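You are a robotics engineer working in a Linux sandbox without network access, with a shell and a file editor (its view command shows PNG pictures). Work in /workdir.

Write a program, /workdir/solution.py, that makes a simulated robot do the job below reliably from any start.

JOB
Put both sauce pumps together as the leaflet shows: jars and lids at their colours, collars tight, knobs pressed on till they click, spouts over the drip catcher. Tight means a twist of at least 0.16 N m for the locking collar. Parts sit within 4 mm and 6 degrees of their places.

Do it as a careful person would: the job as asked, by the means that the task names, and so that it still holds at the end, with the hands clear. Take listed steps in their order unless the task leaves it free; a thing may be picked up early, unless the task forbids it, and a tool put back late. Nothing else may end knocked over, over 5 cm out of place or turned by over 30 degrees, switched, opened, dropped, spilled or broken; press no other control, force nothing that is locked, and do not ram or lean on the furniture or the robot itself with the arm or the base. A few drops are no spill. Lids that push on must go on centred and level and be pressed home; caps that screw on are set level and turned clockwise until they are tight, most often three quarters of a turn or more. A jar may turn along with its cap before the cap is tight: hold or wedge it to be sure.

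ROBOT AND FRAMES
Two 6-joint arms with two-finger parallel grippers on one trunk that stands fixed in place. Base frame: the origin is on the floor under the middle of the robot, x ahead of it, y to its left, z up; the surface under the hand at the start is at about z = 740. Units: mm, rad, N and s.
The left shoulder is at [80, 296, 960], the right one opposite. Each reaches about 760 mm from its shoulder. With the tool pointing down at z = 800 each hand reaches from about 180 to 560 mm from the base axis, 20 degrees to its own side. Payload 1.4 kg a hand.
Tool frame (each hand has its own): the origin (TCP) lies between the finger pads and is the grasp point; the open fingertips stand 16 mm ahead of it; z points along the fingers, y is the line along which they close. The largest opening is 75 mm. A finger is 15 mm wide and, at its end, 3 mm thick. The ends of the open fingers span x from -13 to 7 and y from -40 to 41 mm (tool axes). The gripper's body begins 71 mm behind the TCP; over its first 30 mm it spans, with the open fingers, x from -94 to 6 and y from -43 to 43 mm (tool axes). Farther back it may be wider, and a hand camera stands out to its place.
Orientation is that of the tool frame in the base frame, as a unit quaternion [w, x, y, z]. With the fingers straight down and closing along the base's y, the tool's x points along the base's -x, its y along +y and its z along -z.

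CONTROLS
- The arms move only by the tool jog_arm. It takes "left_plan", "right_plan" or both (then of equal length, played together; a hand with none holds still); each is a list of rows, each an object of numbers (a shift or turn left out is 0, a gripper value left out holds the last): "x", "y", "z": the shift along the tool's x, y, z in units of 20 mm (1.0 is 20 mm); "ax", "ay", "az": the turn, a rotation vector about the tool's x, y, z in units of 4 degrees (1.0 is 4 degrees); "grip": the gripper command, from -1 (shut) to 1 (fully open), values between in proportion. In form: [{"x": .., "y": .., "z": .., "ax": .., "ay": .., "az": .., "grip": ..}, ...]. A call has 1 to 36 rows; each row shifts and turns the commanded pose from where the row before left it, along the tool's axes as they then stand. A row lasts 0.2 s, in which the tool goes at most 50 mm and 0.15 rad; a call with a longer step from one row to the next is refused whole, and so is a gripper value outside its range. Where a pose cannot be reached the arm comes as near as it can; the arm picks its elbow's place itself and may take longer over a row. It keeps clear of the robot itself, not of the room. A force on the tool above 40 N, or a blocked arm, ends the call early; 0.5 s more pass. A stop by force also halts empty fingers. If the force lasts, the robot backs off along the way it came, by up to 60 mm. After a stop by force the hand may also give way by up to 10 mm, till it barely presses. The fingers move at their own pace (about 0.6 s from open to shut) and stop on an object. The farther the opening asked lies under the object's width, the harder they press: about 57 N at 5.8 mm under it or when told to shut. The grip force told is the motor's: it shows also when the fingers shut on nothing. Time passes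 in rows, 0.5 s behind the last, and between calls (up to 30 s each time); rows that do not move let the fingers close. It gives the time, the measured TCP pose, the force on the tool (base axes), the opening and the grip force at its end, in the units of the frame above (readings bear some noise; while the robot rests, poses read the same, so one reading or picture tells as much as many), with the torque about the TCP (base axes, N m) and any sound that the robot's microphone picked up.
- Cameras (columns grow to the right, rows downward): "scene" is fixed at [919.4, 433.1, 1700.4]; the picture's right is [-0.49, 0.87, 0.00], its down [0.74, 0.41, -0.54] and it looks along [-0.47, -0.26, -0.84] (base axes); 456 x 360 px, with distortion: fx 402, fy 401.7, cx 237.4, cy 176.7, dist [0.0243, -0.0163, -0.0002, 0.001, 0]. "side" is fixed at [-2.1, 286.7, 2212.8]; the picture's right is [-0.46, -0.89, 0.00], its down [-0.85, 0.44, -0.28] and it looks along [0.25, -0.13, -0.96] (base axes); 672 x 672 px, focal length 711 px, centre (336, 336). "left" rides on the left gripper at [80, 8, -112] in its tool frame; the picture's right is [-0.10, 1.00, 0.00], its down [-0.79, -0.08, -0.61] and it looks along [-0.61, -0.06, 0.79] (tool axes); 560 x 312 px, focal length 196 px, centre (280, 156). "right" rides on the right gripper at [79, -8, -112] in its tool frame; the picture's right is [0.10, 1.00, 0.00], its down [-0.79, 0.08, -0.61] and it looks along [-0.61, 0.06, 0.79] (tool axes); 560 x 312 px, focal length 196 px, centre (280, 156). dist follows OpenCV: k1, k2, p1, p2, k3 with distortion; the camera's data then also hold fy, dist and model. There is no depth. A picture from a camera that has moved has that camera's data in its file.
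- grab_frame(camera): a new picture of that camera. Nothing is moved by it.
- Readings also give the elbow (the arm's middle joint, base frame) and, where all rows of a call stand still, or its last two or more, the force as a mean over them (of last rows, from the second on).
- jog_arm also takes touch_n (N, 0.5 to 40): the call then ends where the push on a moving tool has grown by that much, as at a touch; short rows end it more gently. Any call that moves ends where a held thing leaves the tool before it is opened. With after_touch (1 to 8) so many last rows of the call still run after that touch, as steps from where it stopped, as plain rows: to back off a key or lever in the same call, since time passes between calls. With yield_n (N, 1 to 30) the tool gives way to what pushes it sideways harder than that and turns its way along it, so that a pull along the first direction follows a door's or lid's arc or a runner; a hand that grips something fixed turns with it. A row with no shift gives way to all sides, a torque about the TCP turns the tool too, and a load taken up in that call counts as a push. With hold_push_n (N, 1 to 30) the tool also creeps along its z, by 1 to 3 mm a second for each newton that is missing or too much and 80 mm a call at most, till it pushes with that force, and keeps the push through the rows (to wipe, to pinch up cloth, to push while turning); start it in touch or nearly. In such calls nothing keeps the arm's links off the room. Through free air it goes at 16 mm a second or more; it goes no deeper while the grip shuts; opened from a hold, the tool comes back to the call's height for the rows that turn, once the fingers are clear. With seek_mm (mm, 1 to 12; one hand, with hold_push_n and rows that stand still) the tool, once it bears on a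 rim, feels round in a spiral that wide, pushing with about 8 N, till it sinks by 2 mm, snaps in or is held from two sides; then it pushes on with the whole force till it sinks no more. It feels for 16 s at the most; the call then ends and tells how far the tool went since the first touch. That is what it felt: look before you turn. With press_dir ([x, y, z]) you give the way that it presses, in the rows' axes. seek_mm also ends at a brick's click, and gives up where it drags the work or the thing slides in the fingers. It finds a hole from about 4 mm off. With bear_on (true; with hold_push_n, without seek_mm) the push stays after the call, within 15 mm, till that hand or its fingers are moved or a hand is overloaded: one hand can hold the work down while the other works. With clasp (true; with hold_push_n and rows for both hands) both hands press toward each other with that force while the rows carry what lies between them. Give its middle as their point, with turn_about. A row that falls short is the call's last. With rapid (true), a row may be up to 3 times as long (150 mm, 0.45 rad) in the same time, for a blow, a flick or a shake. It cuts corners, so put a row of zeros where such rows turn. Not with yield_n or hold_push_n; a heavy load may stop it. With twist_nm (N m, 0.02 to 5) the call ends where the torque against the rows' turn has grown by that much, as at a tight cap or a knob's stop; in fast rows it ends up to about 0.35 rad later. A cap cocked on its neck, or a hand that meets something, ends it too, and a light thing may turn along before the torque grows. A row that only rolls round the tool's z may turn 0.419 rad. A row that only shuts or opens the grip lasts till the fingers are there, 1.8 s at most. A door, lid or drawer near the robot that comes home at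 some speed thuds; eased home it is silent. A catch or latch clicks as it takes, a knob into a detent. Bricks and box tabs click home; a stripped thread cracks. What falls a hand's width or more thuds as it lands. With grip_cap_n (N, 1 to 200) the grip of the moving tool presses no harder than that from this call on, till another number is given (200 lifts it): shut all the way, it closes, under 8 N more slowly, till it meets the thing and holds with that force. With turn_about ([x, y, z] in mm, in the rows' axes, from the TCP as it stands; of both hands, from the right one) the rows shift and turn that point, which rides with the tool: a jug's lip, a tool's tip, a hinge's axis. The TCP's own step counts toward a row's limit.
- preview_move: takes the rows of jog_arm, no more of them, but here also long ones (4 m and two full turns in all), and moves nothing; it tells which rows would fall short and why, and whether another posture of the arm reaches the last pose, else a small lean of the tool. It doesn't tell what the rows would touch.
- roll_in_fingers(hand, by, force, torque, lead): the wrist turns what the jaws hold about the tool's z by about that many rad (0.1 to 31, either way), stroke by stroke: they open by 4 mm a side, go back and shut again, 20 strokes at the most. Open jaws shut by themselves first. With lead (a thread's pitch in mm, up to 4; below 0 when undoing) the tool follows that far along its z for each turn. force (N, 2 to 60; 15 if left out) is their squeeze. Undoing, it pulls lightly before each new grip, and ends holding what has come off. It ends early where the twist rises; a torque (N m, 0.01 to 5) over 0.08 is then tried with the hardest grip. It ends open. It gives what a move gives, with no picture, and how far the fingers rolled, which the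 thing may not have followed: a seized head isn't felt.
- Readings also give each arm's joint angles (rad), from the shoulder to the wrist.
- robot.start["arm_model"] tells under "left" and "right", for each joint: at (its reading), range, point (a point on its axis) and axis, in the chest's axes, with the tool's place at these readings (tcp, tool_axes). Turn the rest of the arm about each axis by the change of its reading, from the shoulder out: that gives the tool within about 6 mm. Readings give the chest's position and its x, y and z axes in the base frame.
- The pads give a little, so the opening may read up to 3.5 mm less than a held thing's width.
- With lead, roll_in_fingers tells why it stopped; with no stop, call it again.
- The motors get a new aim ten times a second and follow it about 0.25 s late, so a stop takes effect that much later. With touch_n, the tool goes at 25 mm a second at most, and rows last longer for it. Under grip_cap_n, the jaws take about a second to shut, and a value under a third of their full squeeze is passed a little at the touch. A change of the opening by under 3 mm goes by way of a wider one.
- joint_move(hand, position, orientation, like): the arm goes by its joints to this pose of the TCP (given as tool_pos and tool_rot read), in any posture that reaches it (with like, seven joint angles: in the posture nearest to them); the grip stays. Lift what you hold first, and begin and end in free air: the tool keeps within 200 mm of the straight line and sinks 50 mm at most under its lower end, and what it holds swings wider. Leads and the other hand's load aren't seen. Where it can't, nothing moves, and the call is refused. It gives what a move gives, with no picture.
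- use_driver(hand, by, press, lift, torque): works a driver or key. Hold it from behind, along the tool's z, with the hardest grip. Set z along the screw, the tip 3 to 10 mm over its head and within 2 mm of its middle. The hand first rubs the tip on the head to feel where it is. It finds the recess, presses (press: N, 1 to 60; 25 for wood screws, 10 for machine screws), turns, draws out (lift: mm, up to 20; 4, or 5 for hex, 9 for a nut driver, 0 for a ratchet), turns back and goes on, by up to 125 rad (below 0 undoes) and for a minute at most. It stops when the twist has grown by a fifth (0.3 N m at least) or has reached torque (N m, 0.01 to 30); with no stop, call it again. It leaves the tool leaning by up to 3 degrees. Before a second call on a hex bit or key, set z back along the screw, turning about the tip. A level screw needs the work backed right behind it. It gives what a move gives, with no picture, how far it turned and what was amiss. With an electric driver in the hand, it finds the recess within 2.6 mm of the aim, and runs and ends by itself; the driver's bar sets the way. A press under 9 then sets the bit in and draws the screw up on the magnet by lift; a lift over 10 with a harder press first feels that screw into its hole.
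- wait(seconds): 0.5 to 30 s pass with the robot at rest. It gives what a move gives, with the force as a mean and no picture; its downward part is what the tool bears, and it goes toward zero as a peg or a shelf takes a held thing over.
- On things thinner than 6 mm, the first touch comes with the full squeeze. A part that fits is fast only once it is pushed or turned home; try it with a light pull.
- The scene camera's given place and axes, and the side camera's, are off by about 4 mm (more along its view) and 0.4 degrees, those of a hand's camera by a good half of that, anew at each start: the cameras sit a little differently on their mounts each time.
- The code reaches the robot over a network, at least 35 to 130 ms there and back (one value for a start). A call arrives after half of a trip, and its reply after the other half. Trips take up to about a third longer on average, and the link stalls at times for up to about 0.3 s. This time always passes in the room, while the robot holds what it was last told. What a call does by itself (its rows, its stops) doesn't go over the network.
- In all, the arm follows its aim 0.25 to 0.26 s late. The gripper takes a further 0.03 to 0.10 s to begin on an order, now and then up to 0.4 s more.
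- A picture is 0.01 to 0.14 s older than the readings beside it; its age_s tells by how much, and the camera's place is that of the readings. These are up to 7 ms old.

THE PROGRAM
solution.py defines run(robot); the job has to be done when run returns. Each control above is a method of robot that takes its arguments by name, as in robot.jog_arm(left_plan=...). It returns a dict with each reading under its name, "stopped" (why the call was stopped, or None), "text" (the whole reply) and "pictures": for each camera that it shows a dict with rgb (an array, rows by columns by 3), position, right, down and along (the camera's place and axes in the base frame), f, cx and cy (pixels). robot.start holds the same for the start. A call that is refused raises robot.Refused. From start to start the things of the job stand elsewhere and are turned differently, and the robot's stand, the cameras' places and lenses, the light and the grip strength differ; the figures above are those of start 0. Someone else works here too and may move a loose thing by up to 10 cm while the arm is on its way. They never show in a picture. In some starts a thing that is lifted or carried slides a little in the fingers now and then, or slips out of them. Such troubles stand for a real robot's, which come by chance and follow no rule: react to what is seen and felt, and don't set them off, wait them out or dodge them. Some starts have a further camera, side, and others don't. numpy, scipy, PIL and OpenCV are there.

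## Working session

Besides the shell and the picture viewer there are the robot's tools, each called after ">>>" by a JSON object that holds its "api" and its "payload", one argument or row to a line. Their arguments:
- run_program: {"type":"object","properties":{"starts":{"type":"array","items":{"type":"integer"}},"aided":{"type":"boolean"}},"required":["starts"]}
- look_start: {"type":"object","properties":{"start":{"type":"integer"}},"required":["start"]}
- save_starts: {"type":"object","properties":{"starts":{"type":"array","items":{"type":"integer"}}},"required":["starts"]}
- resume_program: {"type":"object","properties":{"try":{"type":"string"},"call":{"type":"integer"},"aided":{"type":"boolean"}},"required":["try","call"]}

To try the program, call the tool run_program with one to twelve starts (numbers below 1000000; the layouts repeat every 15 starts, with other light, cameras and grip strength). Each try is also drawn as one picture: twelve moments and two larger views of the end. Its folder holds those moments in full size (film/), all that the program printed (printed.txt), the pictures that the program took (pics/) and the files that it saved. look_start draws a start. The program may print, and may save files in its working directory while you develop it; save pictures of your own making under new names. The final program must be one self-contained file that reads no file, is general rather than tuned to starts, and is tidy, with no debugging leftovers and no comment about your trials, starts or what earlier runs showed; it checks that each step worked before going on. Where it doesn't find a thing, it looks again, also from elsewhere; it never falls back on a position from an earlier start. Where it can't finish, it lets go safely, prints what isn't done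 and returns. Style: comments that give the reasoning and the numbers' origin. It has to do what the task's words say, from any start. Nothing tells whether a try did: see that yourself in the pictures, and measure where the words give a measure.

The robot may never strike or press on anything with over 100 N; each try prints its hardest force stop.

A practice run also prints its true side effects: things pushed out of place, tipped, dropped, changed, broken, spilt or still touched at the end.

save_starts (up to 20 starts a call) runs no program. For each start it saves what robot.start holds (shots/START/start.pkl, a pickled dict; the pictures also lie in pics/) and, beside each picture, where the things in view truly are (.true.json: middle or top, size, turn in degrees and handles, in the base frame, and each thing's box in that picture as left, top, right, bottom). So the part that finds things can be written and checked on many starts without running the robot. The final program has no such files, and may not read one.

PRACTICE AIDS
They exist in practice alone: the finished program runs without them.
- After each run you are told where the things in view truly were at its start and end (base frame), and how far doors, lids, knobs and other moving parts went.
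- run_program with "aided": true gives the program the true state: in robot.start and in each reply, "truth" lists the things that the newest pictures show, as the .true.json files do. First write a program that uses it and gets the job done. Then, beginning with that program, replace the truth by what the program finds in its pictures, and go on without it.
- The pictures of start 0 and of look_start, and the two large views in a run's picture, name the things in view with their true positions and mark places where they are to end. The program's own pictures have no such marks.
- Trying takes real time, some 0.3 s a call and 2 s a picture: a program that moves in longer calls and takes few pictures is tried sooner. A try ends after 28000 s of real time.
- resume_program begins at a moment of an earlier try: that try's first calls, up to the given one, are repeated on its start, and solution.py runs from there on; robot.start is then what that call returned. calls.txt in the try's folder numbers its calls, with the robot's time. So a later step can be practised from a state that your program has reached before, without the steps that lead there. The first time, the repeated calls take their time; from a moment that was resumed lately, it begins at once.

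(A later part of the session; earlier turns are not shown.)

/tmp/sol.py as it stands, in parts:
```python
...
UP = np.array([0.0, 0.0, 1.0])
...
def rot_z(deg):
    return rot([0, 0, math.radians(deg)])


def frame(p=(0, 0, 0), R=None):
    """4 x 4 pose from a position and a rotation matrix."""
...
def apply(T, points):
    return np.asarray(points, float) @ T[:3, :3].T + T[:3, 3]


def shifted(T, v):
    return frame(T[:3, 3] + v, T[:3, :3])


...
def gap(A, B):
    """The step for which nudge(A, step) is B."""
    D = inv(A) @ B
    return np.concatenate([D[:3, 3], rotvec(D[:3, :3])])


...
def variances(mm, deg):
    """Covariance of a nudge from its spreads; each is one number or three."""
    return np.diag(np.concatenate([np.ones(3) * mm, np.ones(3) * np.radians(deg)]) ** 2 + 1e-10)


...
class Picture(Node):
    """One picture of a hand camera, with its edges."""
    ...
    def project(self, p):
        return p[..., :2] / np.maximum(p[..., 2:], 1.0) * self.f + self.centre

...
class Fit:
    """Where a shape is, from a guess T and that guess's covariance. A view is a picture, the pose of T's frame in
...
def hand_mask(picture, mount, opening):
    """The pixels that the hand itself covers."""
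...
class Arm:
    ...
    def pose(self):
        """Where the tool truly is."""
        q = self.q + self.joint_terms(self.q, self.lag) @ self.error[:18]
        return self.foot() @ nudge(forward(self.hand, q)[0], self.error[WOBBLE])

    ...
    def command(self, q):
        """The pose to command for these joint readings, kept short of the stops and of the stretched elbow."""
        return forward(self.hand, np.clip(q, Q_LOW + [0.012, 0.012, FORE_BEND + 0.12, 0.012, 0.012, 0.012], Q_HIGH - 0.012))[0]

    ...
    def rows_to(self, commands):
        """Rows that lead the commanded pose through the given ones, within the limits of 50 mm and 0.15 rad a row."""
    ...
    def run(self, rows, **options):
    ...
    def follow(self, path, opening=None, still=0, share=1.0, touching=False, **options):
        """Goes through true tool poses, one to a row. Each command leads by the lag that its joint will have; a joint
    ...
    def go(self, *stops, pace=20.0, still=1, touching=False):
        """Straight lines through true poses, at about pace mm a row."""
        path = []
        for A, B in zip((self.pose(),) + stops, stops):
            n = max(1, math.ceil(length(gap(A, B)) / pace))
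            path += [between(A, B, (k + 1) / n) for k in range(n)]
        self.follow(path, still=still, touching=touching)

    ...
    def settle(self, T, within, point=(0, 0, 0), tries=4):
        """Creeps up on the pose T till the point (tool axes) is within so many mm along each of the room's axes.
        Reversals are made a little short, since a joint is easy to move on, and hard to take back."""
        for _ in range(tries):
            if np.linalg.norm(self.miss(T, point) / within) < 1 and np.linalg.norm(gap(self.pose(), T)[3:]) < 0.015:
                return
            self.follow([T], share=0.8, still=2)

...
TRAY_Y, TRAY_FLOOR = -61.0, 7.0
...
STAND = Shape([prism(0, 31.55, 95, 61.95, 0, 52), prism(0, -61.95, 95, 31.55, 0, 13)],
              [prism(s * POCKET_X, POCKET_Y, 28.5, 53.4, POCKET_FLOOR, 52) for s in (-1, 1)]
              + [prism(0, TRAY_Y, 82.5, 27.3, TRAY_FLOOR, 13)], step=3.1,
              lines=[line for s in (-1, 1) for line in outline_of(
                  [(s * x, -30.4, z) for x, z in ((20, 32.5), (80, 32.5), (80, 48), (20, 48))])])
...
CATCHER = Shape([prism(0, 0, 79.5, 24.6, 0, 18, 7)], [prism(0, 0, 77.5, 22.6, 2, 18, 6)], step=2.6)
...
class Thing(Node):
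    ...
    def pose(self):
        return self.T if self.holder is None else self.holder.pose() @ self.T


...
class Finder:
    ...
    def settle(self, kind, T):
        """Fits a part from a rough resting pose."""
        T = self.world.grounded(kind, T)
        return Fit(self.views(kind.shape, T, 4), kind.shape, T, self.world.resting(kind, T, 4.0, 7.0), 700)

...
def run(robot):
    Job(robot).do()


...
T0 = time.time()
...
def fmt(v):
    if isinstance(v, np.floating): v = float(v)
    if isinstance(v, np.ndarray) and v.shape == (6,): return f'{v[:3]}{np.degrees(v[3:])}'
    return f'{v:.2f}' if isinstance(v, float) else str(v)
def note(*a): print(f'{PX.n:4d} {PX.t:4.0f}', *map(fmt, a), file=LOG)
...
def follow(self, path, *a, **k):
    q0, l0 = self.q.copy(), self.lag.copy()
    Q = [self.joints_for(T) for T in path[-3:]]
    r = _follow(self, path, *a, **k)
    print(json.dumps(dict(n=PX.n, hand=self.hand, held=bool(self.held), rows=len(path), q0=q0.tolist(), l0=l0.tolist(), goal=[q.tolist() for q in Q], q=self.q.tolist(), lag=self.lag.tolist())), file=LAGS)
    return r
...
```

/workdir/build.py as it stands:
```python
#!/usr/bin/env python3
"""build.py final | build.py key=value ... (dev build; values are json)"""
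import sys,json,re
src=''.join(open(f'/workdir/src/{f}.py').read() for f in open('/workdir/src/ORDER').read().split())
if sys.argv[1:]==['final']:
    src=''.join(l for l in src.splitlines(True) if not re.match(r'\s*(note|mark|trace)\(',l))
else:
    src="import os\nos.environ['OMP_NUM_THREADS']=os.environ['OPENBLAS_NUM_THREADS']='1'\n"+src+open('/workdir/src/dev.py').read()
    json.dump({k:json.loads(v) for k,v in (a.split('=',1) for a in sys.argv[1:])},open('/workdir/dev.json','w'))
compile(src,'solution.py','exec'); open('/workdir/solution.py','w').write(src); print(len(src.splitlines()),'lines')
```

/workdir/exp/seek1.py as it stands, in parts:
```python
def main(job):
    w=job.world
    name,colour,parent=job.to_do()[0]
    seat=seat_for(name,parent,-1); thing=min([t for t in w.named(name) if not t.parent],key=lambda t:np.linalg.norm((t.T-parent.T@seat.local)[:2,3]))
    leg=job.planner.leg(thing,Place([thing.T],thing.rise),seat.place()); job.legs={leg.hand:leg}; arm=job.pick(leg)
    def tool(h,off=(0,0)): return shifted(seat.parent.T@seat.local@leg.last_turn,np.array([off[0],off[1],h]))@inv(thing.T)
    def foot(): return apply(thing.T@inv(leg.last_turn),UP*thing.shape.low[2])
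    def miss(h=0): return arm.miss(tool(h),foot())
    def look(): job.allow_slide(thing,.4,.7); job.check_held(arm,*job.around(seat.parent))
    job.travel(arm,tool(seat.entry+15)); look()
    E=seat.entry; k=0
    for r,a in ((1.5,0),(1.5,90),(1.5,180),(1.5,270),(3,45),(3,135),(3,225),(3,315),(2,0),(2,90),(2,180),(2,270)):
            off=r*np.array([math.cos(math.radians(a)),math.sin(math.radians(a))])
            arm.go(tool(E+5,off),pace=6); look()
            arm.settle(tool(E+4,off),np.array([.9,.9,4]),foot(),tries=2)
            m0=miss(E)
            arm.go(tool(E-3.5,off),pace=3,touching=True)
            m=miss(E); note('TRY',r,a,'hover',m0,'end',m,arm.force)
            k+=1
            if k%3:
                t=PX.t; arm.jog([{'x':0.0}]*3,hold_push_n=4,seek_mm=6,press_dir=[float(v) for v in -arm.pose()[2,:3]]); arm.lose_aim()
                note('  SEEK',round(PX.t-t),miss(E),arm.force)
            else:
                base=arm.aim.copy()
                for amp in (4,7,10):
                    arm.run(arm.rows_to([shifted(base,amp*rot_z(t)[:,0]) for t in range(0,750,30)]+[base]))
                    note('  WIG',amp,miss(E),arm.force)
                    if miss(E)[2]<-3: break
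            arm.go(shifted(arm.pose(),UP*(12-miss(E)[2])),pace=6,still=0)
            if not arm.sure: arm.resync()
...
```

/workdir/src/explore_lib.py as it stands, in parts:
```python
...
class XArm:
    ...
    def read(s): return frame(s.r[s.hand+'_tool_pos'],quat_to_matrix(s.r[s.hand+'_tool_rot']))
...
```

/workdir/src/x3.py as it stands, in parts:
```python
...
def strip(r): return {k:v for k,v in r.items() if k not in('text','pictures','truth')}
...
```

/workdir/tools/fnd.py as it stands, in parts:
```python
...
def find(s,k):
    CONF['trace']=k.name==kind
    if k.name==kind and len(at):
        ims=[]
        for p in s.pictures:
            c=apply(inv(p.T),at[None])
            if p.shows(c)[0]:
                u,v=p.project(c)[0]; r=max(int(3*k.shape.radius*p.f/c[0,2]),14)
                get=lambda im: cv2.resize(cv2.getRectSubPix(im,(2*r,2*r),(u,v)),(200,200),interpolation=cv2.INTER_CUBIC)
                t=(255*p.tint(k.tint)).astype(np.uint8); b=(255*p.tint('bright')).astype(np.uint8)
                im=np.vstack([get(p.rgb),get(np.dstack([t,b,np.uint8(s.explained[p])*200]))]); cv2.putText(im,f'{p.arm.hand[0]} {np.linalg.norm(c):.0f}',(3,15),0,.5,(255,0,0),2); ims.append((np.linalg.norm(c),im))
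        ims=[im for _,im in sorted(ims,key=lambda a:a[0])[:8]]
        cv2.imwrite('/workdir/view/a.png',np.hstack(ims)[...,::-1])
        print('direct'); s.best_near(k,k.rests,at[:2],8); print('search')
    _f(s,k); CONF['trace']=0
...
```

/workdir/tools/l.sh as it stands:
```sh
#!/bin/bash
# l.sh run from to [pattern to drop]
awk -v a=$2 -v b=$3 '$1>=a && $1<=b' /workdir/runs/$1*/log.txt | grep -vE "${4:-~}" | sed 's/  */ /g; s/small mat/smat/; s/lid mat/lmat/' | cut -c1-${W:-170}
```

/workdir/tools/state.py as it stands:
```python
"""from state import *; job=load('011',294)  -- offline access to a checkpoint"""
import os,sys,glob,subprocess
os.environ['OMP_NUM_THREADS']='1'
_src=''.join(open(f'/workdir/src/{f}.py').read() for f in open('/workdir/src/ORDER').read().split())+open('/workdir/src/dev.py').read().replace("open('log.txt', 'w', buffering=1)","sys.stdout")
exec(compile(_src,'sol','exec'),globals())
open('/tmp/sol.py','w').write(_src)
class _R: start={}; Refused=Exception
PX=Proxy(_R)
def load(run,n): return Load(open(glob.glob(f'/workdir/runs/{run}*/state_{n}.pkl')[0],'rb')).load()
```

>>> {"api": "resume_program", "payload": {
  "try": "025_start11",
  "call": 266,
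  "aided": true
}}

```text
start 11: the program ran to its end; ended at 681 s after 107 calls; force stops 0; side effects: pu spring1 is still touched; picture: runs/026_start11/film.png
truly, at the start (base frame, mm): pump stand middle [505.0, 223.0, 766.0], turned -93.0 degrees; drip catcher middle [333.0, 556.0, 757.0], turned -91.0 degrees; red sauce jar middle [433.0, 519.0, 790.0], turned -91.0 degrees; pump body middle [578.0, 619.0, 800.0], turned -25.0 degrees; red jar lid middle [374.0, 395.0, 764.0], turned -91.0 degrees; valve ball middle [428.0, -32.0, 755.0], turned -124.0 degrees; pump spring middle [481.0, -152.0, 770.0], turned -12.0 degrees; pump plunger middle [565.0, 52.0, 792.0], turned -91.0 degrees; pump spout middle [580.0, -115.0, 756.0], turned -54.0 degrees; yellow sauce jar middle [445.0, 656.0, 790.0], turned -1.0 degrees; pump body middle [545.0, 517.0, 800.0], turned -91.0 degrees; yellow jar lid middle [517.0, 393.0, 764.0], turned -91.0 degrees; valve ball middle [267.0, 220.0, 747.0], turned 157.0 degrees; pump spring middle [370.0, 313.0, 762.0], turned -53.0 degrees; pump plunger middle [563.0, -18.0, 792.0], turned -91.0 degrees; pump spout middle [532.0, -217.0, 752.0], turned 70.0 degrees
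truly, at the end (base frame, mm): pump stand middle [427.0, 205.0, 766.0], turned -90.0 degrees; drip catcher middle [368.0, 205.0, 756.0], turned -90.0 degrees; red sauce jar middle [457.0, 256.0, 790.0], turned -90.0 degrees; pump body middle [460.0, 154.0, 804.0], turned -90.0 degrees; red jar lid middle [456.0, 256.0, 837.0], turned -90.0 degrees; valve ball middle [481.0, 153.0, 767.0], turned 72.0 degrees; pump spring middle [481.0, -152.0, 770.0], turned -12.0 degrees; pump plunger middle [565.0, 52.0, 792.0], turned -91.0 degrees; pump spout middle [580.0, -115.0, 756.0], turned -54.0 degrees; yellow sauce jar middle [460.0, 155.0, 790.0], turned -90.0 degrees; pump body middle [456.0, 255.0, 804.0], turned -90.0 degrees; yellow jar lid middle [459.0, 153.0, 837.0], turned -90.0 degrees; valve ball middle [476.0, 256.0, 767.0], turned 129.0 degrees; pump spring middle [475.0, 253.0, 892.0], turned 15.0 degrees; pump plunger middle [563.0, -18.0, 792.0], turned -91.0 degrees; pump spout middle [532.0, -217.0, 752.0], turned 70.0 degrees
```

```bash
cd /workdir; W=260 bash tools/l.sh 026 275 999 "fit"
```

```text
 275 386 width 19.50 20.20 53.10
 277 388 in hand [-1.5 0. 0.4][-0.2 -0.4 -0.1]
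 282 395 TRY 1.50 0 hover [ 2.2 -0.3 5.7] end [ 2. -0.4 -0.9] [ 4.6 -1.3 -0.8]
 283 414 << jog_arm {'the left tool went since the first touch': [1.5, 3.4, 0.3]}
 283 414 SEEK 19 [ 3.9 4.1 -24.5] [-6.2 -0.9 5.3]
 290 423 TRY 1.50 90 hover [0.1 1.6 3.6] end [ 0.7 1.7 -4.4] [-5.1 0. 0.4]
 291 442 << jog_arm {'the left tool went since the first touch': [1.8, -1.6, -0.2]}
 291 442 SEEK 19 [ 1.6 -3.9 -25.5] [-3.4 1.7 6.5]
 298 450 TRY 1.50 180 hover [-1.8 -0.7 3.5] end [-0.7 -1.1 -0.8] [1.5 0.1 3.2]
 299 456 WIG 4 [-0.7 -1.1 -1. ] [ 3.5 -0.4 5.5]
 300 462 WIG 7 [-0.2 0.1 -1. ] [ 6.5 -0.6 5.2]
 301 468 WIG 10 [ -2.7 -1.7 -17.6] [ 6.1 -0.6 0.6]
 307 475 TRY 1.50 270 hover [-0.9 -3. 2.5] end [ 1. -1.8 -1.3] [0.6 0.1 2.8]
 308 492 << jog_arm {'stopped': 'stopped in row 3 (left hand): it sank and bears again, or is held from two sides', 'the left tool went since the first touch': [-2.2, 6.2, -22.5]}
 308 492 SEEK 17 [ 1.4 3.5 -23.5] [ 0.4 -0.7 2.2]
 315 500 TRY 3 45 hover [2.5 3. 3.6] end [ 4.2 2. -1.1] [-0.3 0.5 1.3]
 316 518 << jog_arm {'the left tool went since the first touch': [2.0, -1.5, -0.1]}
 316 518 SEEK 17 [ 6. -1.1 -1.9] [-6. 1.9 5.8]
 323 526 TRY 3 135 hover [-2.8 2.1 3.9] end [-0.7 1.6 -1.2] [0.8 0.6 1.8]
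 324 531 WIG 4 [-0.4 1.8 -1.2] [3.2 1.1 5.7]
 325 537 WIG 7 [-0.8 0.2 -1.2] [ 4. -0.8 5. ]
 326 543 WIG 10 [ -0.7 -0.6 -15. ] [ 5.7 -1.6 -0.2]
 332 550 TRY 3 225 hover [-1. -1.7 4.1] end [-0. -1.6 -1.7] [0.9 0. 3.8]
 333 568 << jog_arm {'the left tool went since the first touch': [1.9, 1.5, -0.4]}
 333 568 SEEK 17 [ 1.9 -1.4 -2.8] [-5.4 0.4 7.5]
 340 575 TRY 3 315 hover [ 2.1 -1.7 5.4] end [ 1.1 -2.5 -1.8] [1.8 0.3 4.3]
 341 593 << jog_arm {'stopped': 'stopped in row 3 (left hand): it sank and bears again, or is held from two sides', 'the left tool went since the first touch': [1.0, 6.4, -23.2]}
 341 593 SEEK 18 [ 1.3 4.5 -24.8] [-0.4 -0.5 0.8]
 348 602 TRY 2 0 hover [0.6 0.5 2.1] end [ 2.8 0. -1.8] [-0.4 -1. 1.4]
 349 607 WIG 4 [ 1.7 0.3 -8.6] [ 3.8 -0.5 0.6]
 354 613 TRY 2 90 hover [0.1 1.4 5.1] end [ 0.1 1.5 -1.5] [-0.4 -0.3 2.8]
 355 630 << jog_arm {'the left tool went since the first touch': [2.1, -0.3, -0.1]}
 355 630 SEEK 17 [ 2.1 -1.3 -2.5] [-5.4 2. 6.1]
 362 638 TRY 2 180 hover [-2.8 0.2 4.5] end [-2.6 0.1 -1.6] [-0.3 -0.3 3.7]
 363 655 << jog_arm {'the left tool went since the first touch': [2.1, -0.9, -0.2]}
 363 655 SEEK 17 [-1. -2.6 -2.7] [-4.3 1.5 4.8]
 369 662 TRY 2 270 hover [ 0.3 -2. 4.6] end [-0.3 -3.4 -2. ] [1.7 0.7 5.3]
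 370 667 WIG 4 [-0.1 -2.2 -2. ] [ 3.9 -0.1 4.9]
 371 673 WIG 7 [-1.2 -4.8 -2. ] [5.3 0.4 5.4]
 372 679 WIG 10 [ -1.5 -5.1 -16.1] [6.5 0.2 0.5]
 373 681 END cpu 16 MB 95
```

```bash
cd /workdir; python3 - <<'EOF'
s=open('exp/seek1.py').read()
a=s.index("    for r,a in (("); 
s=s[:a]+'''    rnd=np.random.default_rng(1)
    for k in range(21):
            off=rnd.uniform(1.5,3.2)*rot_z(rnd.uniform(0,360))[:2,0]
            arm.go(tool(E+5,off),pace=6)
            if k%3==0: look()
            arm.settle(tool(E+4,off),np.array([.9,.9,4]),foot(),tries=1)
            arm.go(tool(E-4,off),pace=3,touching=True)
            m=miss(E); out=[]
            for again in range(2):
                if miss(E)[2]<-3.2: break
                ang=np.arange(1,35)*32.
                if k%3==0:
                    base=shifted(arm.command(arm.q+arm.usual.mean(0)),-6*UP+(off-miss(E)[:2]).tolist().__add__([0]))
                    arm.run(arm.rows_to([shifted(base,r*rot_z(t)[:,0]) for r,t in zip(np.linspace(4+3*again,9+3*again,34),ang)]+[base]))
                else:
                    lo,hi,d=(1.5,5,4) if k%3==1 else (3,7,7)
                    arm.follow([shifted(tool(E-d,off),r*rot_z(t)[:,0]) for r,t in zip(np.linspace(lo+2*again,hi+2*again,34),ang)]+[tool(E-d,off)],still=1,touching=True)
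                out.append(f'{miss(E)}{arm.force}')
            note('TRY',k%3,off,m,'IN' if miss(E)[2]<-3.2 else 'no',*out)
            arm.go(shifted(arm.pose(),UP*(12-miss(E)[2])),pace=6,still=0)
main(job)
'''
open('exp/seek2.py','w').write(s)
EOF
./build.py resume='["025_start11",266]' script='"/workdir/exp/seek2.py"' trace=0
```

```text
2690 lines
```

>>> {"api": "resume_program", "payload": {
  "try": "025_start11",
  "call": 266
}}

```text
start 11: the program ran to its end; ended at 740 s after 129 calls; force stops 0; side effects: pu spring1 is still touched; picture: runs/027_start11/film.png
truly, at the start (base frame, mm): pump stand middle [505.0, 223.0, 766.0], turned -93.0 degrees; drip catcher middle [333.0, 556.0, 757.0], turned -91.0 degrees; red sauce jar middle [433.0, 519.0, 790.0], turned -91.0 degrees; pump body middle [578.0, 619.0, 800.0], turned -25.0 degrees; red jar lid middle [374.0, 395.0, 764.0], turned -91.0 degrees; valve ball middle [428.0, -32.0, 755.0], turned -124.0 degrees; pump spring middle [481.0, -152.0, 770.0], turned -12.0 degrees; pump plunger middle [565.0, 52.0, 792.0], turned -91.0 degrees; pump spout middle [580.0, -115.0, 756.0], turned -54.0 degrees; yellow sauce jar middle [445.0, 656.0, 790.0], turned -1.0 degrees; pump body middle [545.0, 517.0, 800.0], turned -91.0 degrees; yellow jar lid middle [517.0, 393.0, 764.0], turned -91.0 degrees; valve ball middle [267.0, 220.0, 747.0], turned 157.0 degrees; pump spring middle [370.0, 313.0, 762.0], turned -53.0 degrees; pump plunger middle [563.0, -18.0, 792.0], turned -91.0 degrees; pump spout middle [532.0, -217.0, 752.0], turned 70.0 degrees
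truly, at the end (base frame, mm): pump stand middle [427.0, 205.0, 766.0], turned -90.0 degrees; drip catcher middle [368.0, 205.0, 756.0], turned -90.0 degrees; red sauce jar middle [458.0, 255.0, 790.0], turned -90.0 degrees; pump body middle [460.0, 154.0, 804.0], turned -90.0 degrees; red jar lid middle [458.0, 253.0, 837.0], turned -90.0 degrees; pump spring middle [481.0, -152.0, 770.0], turned -12.0 degrees; pump plunger middle [565.0, 52.0, 792.0], turned -91.0 degrees; pump spout middle [580.0, -115.0, 756.0], turned -54.0 degrees; yellow sauce jar middle [460.0, 155.0, 790.0], turned -90.0 degrees; pump body middle [458.0, 254.0, 804.0], turned -90.0 degrees; yellow jar lid middle [459.0, 153.0, 837.0], turned -90.0 degrees; pump spring middle [477.0, 253.0, 889.0], turned 15.0 degrees; pump plunger middle [563.0, -18.0, 792.0], turned -91.0 degrees; pump spout middle [532.0, -217.0, 752.0], turned 70.0 degrees; locking collar middle [367.0, -124.0, 757.0], turned -158.0 degrees; pump knob middle [460.0, -82.0, 760.0], turned 89.0 degrees
```

```bash
cd /workdir; W=260 bash tools/l.sh 027 275 999 "fit" | sed 's/\[ /[/g' | sort -s -k4,4
```

```text
 282 408 TRY 0 [2.3 -0.7] [3.1 -1.5 -0.9] IN [6.3 -6.8 -0.4][6.1 -1.6 4.6] [1.8 -1.4 -12.3][6. -1.3 0.5]
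 299 456 TRY 0 [-2.4 1.6] [-2.9 0.7 -0.9] IN [-0.7 -0.3 -9.7][4.6 -0.9 0.3]
 318 518 TRY 0 [0.5 -2. ] [0.5 -3.1 -1.3] IN [7.3 -3.4 -1.2][4.5 -0.4 3.4] [2.3 -1.9 -10. ][6.6 -0.3 1.3]
 335 572 TRY 0 [-0.1 1.8] [-0.8 2.7 -1.4] IN [1.2 0.2 -13.3][6.7 -1.2 0.1]
 350 618 TRY 0 [-0.5 -3.1] [-1.4 -6.6 -1.2] IN [0.1 -3.9 -12.4][6.5 -0.5 0.8]
 367 665 TRY 0 [1.8 1.6] [3.4 3. -1.5] IN [0.8 -0.7 -11.1][5.7 -0.9 0.9]
 384 712 TRY 0 [-1.5 -0.3] [-2.2 0.1 -1.5] IN [0.3 -0.9 -12.6][6.7 -1. -0.1]
 287 422 TRY 1 [1.7 -0.6] [-0.6 -0.7 -0.9] IN [3. -1.6 -4.1][6.7 -0.9 1.2]
 305 477 TRY 1 [2.4 0.4] [4. 0.9 -1.1] IN [1.7 -1.3 -1.1][5.7 -0.1 1.4] [1.8 -0.3 -3.2][5.6 -0.6 2.4]
 324 539 TRY 1 [-1.9 0.6] [-1.4 0.7 -1. ] no [-0.5 -1.8 -1.2][4.3 -0.1 0.7] [-1.2 -1.7 -1.2][4.6 0.7 0.9]
 341 594 TRY 1 [-0.5 2.7] [1. 2.8 -1.3] IN [-1.7 0.7 -1. ][6.8 -0.2 2.3] [0.1 -0.7 -3.8][4.6 0.3 0.3]
 355 631 TRY 1 [-0.4 2.4] [-0.1 1.9 -1.2] IN [-1. -1.6 -7.6][4.5 -0.2 -0.5]
 372 678 TRY 1 [0.4 -2.5] [-0.5 -2.7 -1.7] IN [-0.3 -3.5 -5.8][6. 0.5 0.6]
 389 726 TRY 1 [2.1 0.9] [2.2 1. -1.7] IN [1.4 -1.5 -5.8][6.4 -0.8 0.3]
 293 442 TRY 2 [-1.8 0.9] [-0.7 0.5 -0.8] no [-1.3 0. -0.7][3.9 0.1 2.8] [-0.2 -0.5 -0.7][5. -0.2 2.3]
 311 498 TRY 2 [-2.7 -0.7] [-2.4 -0.9 -1. ] IN [-2.3 -2.8 -0.9][3.2 -0.2 2.7] [-1.4 -1.1 -5.6][4. 0.4 -0.3]
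 330 560 TRY 2 [-1.4 1. ] [-1. 0.7 -0.8] no [0.6 0.9 -1. ][5. 0.5 2.9] [-0.4 -2.4 -1.1][4.4 -0.6 3.3]
 345 606 TRY 2 [2.3 -0.3] [4.1 -0.6 -1.4] IN [2.6 -1.5 -6.4][5.4 0.2 0.2]
 361 652 TRY 2 [1.7 -0.3] [2.1 -1.1 -1.4] no [3.3 -1.6 -1.4][5.3 -0.6 3.1] [7.7 -1. -1.4][4.5 -0.4 4.4]
 378 699 TRY 2 [2.2 -1.3] [4.2 -1.6 -1.8] IN [4.2 -4.1 -1.5][4.5 0.7 2. ] [2.3 -4. -6.5][5.6 -0.3 0.3]
 394 739 TRY 2 [1.6 -2.1] [1.7 -2.1 -2.1] IN [1.4 -0.5 -9.6][4.5 0.3 -1. ]
 395 740 END cpu 15 MB 94
```

```bash
cd /workdir/tools; cat > lk.py <<'EOF'
"""helpers to refit saved looks"""
from state import *
def look(run,n):
    D=pickle.load(open(f'/workdir/runs/{run}/looks/{n}.pkl','rb'))
    if 'rgb' not in D: return None,None
    P=Picture(dict(rgb=D['rgb'],f=196,cx=280,cy=156,position=[0,0,0],right=[1,0,0],down=[0,1,0],along=[0,0,1])); P.T=D['T']; P.covered=hand_mask(P,D['mount'],D['width'])
    return P,D
def lines(run): return [l.split() for l in open(f'/workdir/runs/{run}/log.txt') if l.strip() and l.split()[0].isdigit()]
def runs(p): return sorted(os.path.basename(d) for d in glob.glob(f'/workdir/runs/{p}'))
EOF
grep -o '"f": [0-9.]*' /workdir/runs/025_start*/pics/000_left.json | head -3; cat > t1.py <<'EOF'
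from lk import *
ims=[]
for run in runs('02[45]_*'):
    part=None
    for l in lines(run):
        if l[2]=='LEG': part=l[3]
        if l[2]=='SITS' and part=='catcher':
            P,D=look(run,int(l[0]))
            if P is None: continue
            S=[T for k,T,h,_ in D['things'] if k=='stand'][0]; T0=S@frame((0,TRAY_Y,TRAY_FLOOR))
            f=Fit([(P,np.eye(4),[(STAND,S)])],CATCHER,T0,variances([2.5,2.5,3],1.5))
            tr={t['name']:t for t in D['truth'] or []}; t=''
            if 'drip catcher' in tr and 'pump stand' in tr:
                a,b=tr['drip catcher'],tr['pump stand']; t=rot_z(-b['yaw'])@np.subtract(a['centre'],b['centre'])+[0,61,10],a['tilt']
            print(run,l[0],round(f.score,2),fmt(gap(T0,f.T)),'true',t)
            if len(ims)<6 and run[:3]=='025':
                c=P.project(apply(T0,[(0,0,9)]))[0]; im=cv2.resize(cv2.getRectSubPix(P.rgb,(200,150),tuple(c)),None,fx=3,fy=3,interpolation=cv2.INTER_CUBIC); ims.append((255*(im/255.)**.7).astype(np.uint8))
cv2.imwrite('/workdir/view/a.png',np.vstack([np.hstack(ims[:3]),np.hstack(ims[3:6])])[...,::-1])
EOF
python3 t1.py
```

```text
/workdir/runs/025_start10/pics/000_left.json:"f": 195.9
/workdir/runs/025_start11/pics/000_left.json:"f": 195.9
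/workdir/runs/025_start12/pics/000_left.json:"f": 195.9
024_start0 136 0.6 [-1.7  0.6  0. ][-0.7  0.1  0.2] true (array([0.8, 0.8, 0. ]), 0)
024_start1 121 0.79 [2.3 0.5 1.3][-2.4  0.3 -0. ] true (array([0.8, 1.7, 0. ]), 0)
024_start2 68 0.51 [2.4 1.9 0.8][-0.4 -0.1 -0.3] true (array([-0.2, -0.1,  0. ]), 0)
024_start3 150 0.64 [-2.8  0.7 -0.4][ 0.2  0.7 -0.1] true (array([-1.,  1.,  0.]), 0)
024_start5 72 0.57 [ 1.1  1.6 -3.8][-0.6 -0.4  0.1] true (array([1.2, 0.9, 0. ]), 0)
024_start7 70 0.55 [-2.6 -2.1  5.7][-2.3  0.9 -0.4] true (array([-0.1, -0. ,  0. ]), 0)
025_start10 96 0.54 [-0.6 -2.7  8. ][-2.6  1.  -0.1] true (array([-0.1,  1. ,  0. ]), 0)
025_start10 98 0.62 [-1.  -0.5  0.8][-1.1 -0.3 -0.6] true (array([-0.1,  1. ,  0. ]), 0)
025_start10 133 0.52 [ 0.7 -1.5  5.4][-0.5 -0.9  0.5] true (array([-0.1,  2. ,  0. ]), 0)
025_start10 135 0.5 [2.1 2.2 4.2][1.6 0.2 0. ] true (array([-0.1,  2. ,  0. ]), 0)
025_start10 218 0.55 [-0.  -1.7  5.2][-1.1  2.   0.9] true (array([1.9, 0.9, 0. ]), 0)
025_start10 220 0.73 [-1.3 -0.6  2.5][-0.4 -0.2  0.4] true (array([1.9, 0.9, 0. ]), 0)
025_start10 243 0.43 [-0.7 -2.7  4.3][-0.6 -1.5 -0.4] true (array([-0.1,  2. ,  0. ]), 0)
025_start10 245 0.46 [-1.2  1.9  0.6][0.5 1.2 0.1] true (array([-0.1,  2. ,  0. ]), 0)
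025_start10 271 0.54 [-0.3 -1.2 -1.3][-1.   0.8  0.1] true (array([0.9, 1.9, 0. ]), 0)
025_start11 91 0.51 [0.8 0.7 0.5][-1.3 -0.6 -0. ] true (array([-0.,  2.,  0.]), 0)
025_start12 92 0.55 [-0.7  2.7 -0.2][ 1.5  0.9 -0. ] true (array([-1.5,  0. ,  0. ]), 0)
025_start13 181 0.51 [-4.7 -3.5  6.7][0.3 0.6 0.4] true (array([-4.6, -2.5,  6. ]), 0)
025_start13 183 0.56 [-4.9 -3.6  6.9][ 0.6 -0.2  0.3] true (array([-4.6, -2.5,  6. ]), 0)
025_start14 95 0.46 [-1.5 -2.   3.4][0.3 0.5 1. ] true (array([0.6, 1.2, 0. ]), 0)
025_start4 71 0.51 [ 1.3 -2.3  5.8][ 1.5 -0.2  0.1] true (array([-0.6, -0.5,  0. ]), 0)
025_start4 73 0.49 [1.5 2.6 5.2][ 0.8  0.2 -1.4] true (array([-0.6, -0.5,  0. ]), 0)
025_start8 76 0.74 [-0.8 -0.8  5.1][-0.9 -0.1  0.2] true (array([0.9, 1.9, 0. ]), 0)
025_start8 78 0.74 [1.  1.  0.5][-1.3  0.4  0.2] true (array([0.9, 1.9, 0. ]), 0)
025_start9 72 0.65 [-1.2 -2.6  7.8][-1.2  0.9  0.1] true (array([1., 1., 0.]), 0)
025_start9 74 0.7 [ 1.2 -1.3  3.2][-2.1 -0.2 -0.1] true (array([1., 1., 0.]), 0)
```

View /workdir/view/a.png

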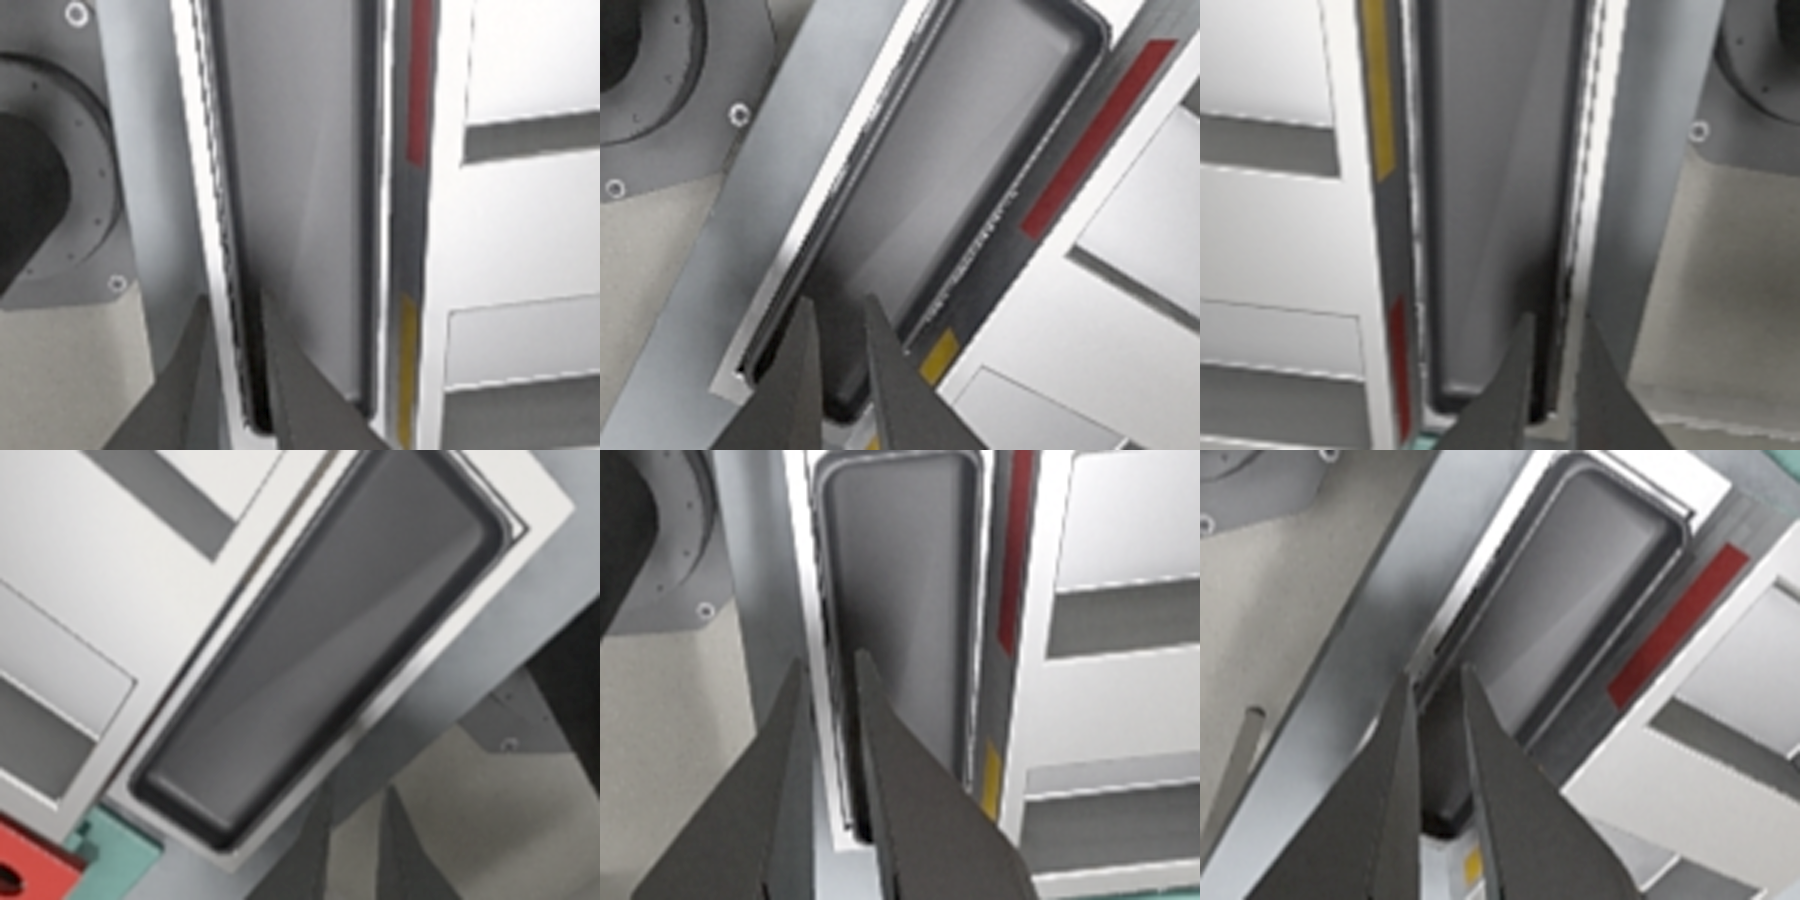

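```bash
cd /workdir; cat src/ORDER; wc -l src/*.py; ls tools exp runs | head -150; du -sh runs
```

```text
kin filter shape view hand arm parts grips world find plan seats skills job
   219 src/arm.py
    98 src/dev.py
    42 src/explore_lib.py
    81 src/filter.py
   272 src/find.py
    83 src/grips.py
    86 src/hand.py
    91 src/job.py
   196 src/kin.py
    94 src/parts.py
   344 src/plan.py
    65 src/seats.py
   140 src/shape.py
   400 src/skills.py
   314 src/view.py
   205 src/world.py
    42 src/x1.py
    69 src/x2.py
    59 src/x3.py
  2900 total
exp:
capture.py
collar1.py
collar2.py
collar3.py
fix6.py
knob1.py
seek1.py
seek2.py
servo.py
servo2.py
servo3.py

runs:
002_start0
003_start0
004_start10
004_start6
004_start7
005_start0
005_start13
006_start0
007_start1
007_start11
007_start12
007_start13
007_start14
007_start2
007_start3
007_start4
007_start5
007_start7
007_start8
007_start9
008_start6
009_start6
010_start6
011_start6
012_start6
013_start6
014_start6
015_start6
016_start6
017_start6
018_start6
019_start6
020_start6
021_start6
022_start6
023_start6
024_start0
024_start1
024_start2
024_start3
024_start5
024_start7
025_start10
025_start11
025_start12
025_start13
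025_start14
025_start4
025_start8
025_start9
026_start11
027_start11

tools:
b0.py
balls.py
balls2.py
bun0.py
bun1.py
bun2.py
bun3.py
bun4.py
cand.py
det0.py
det1.py
detall.sh
dims.py
err.py
fing0.py
fing1.py
fing2.py
fnd.py
kin0.py
l.sh
lag.py
lg.sh
lib.py
lk.py
looks.py
ortho.py
plan0.py
plan1.py
plan2.py
refine.py
reg0.py
replay.py
room0.py
rt0.py
scores.py
sheet.py
showdet.py
sp1.py
state.py
stiff.py
sub.py
t1.py
t_fit.py
t_kin.py
tr.sh
two.sh
views.py
zoom.py
zoomdet.py
3.5G	runs
```

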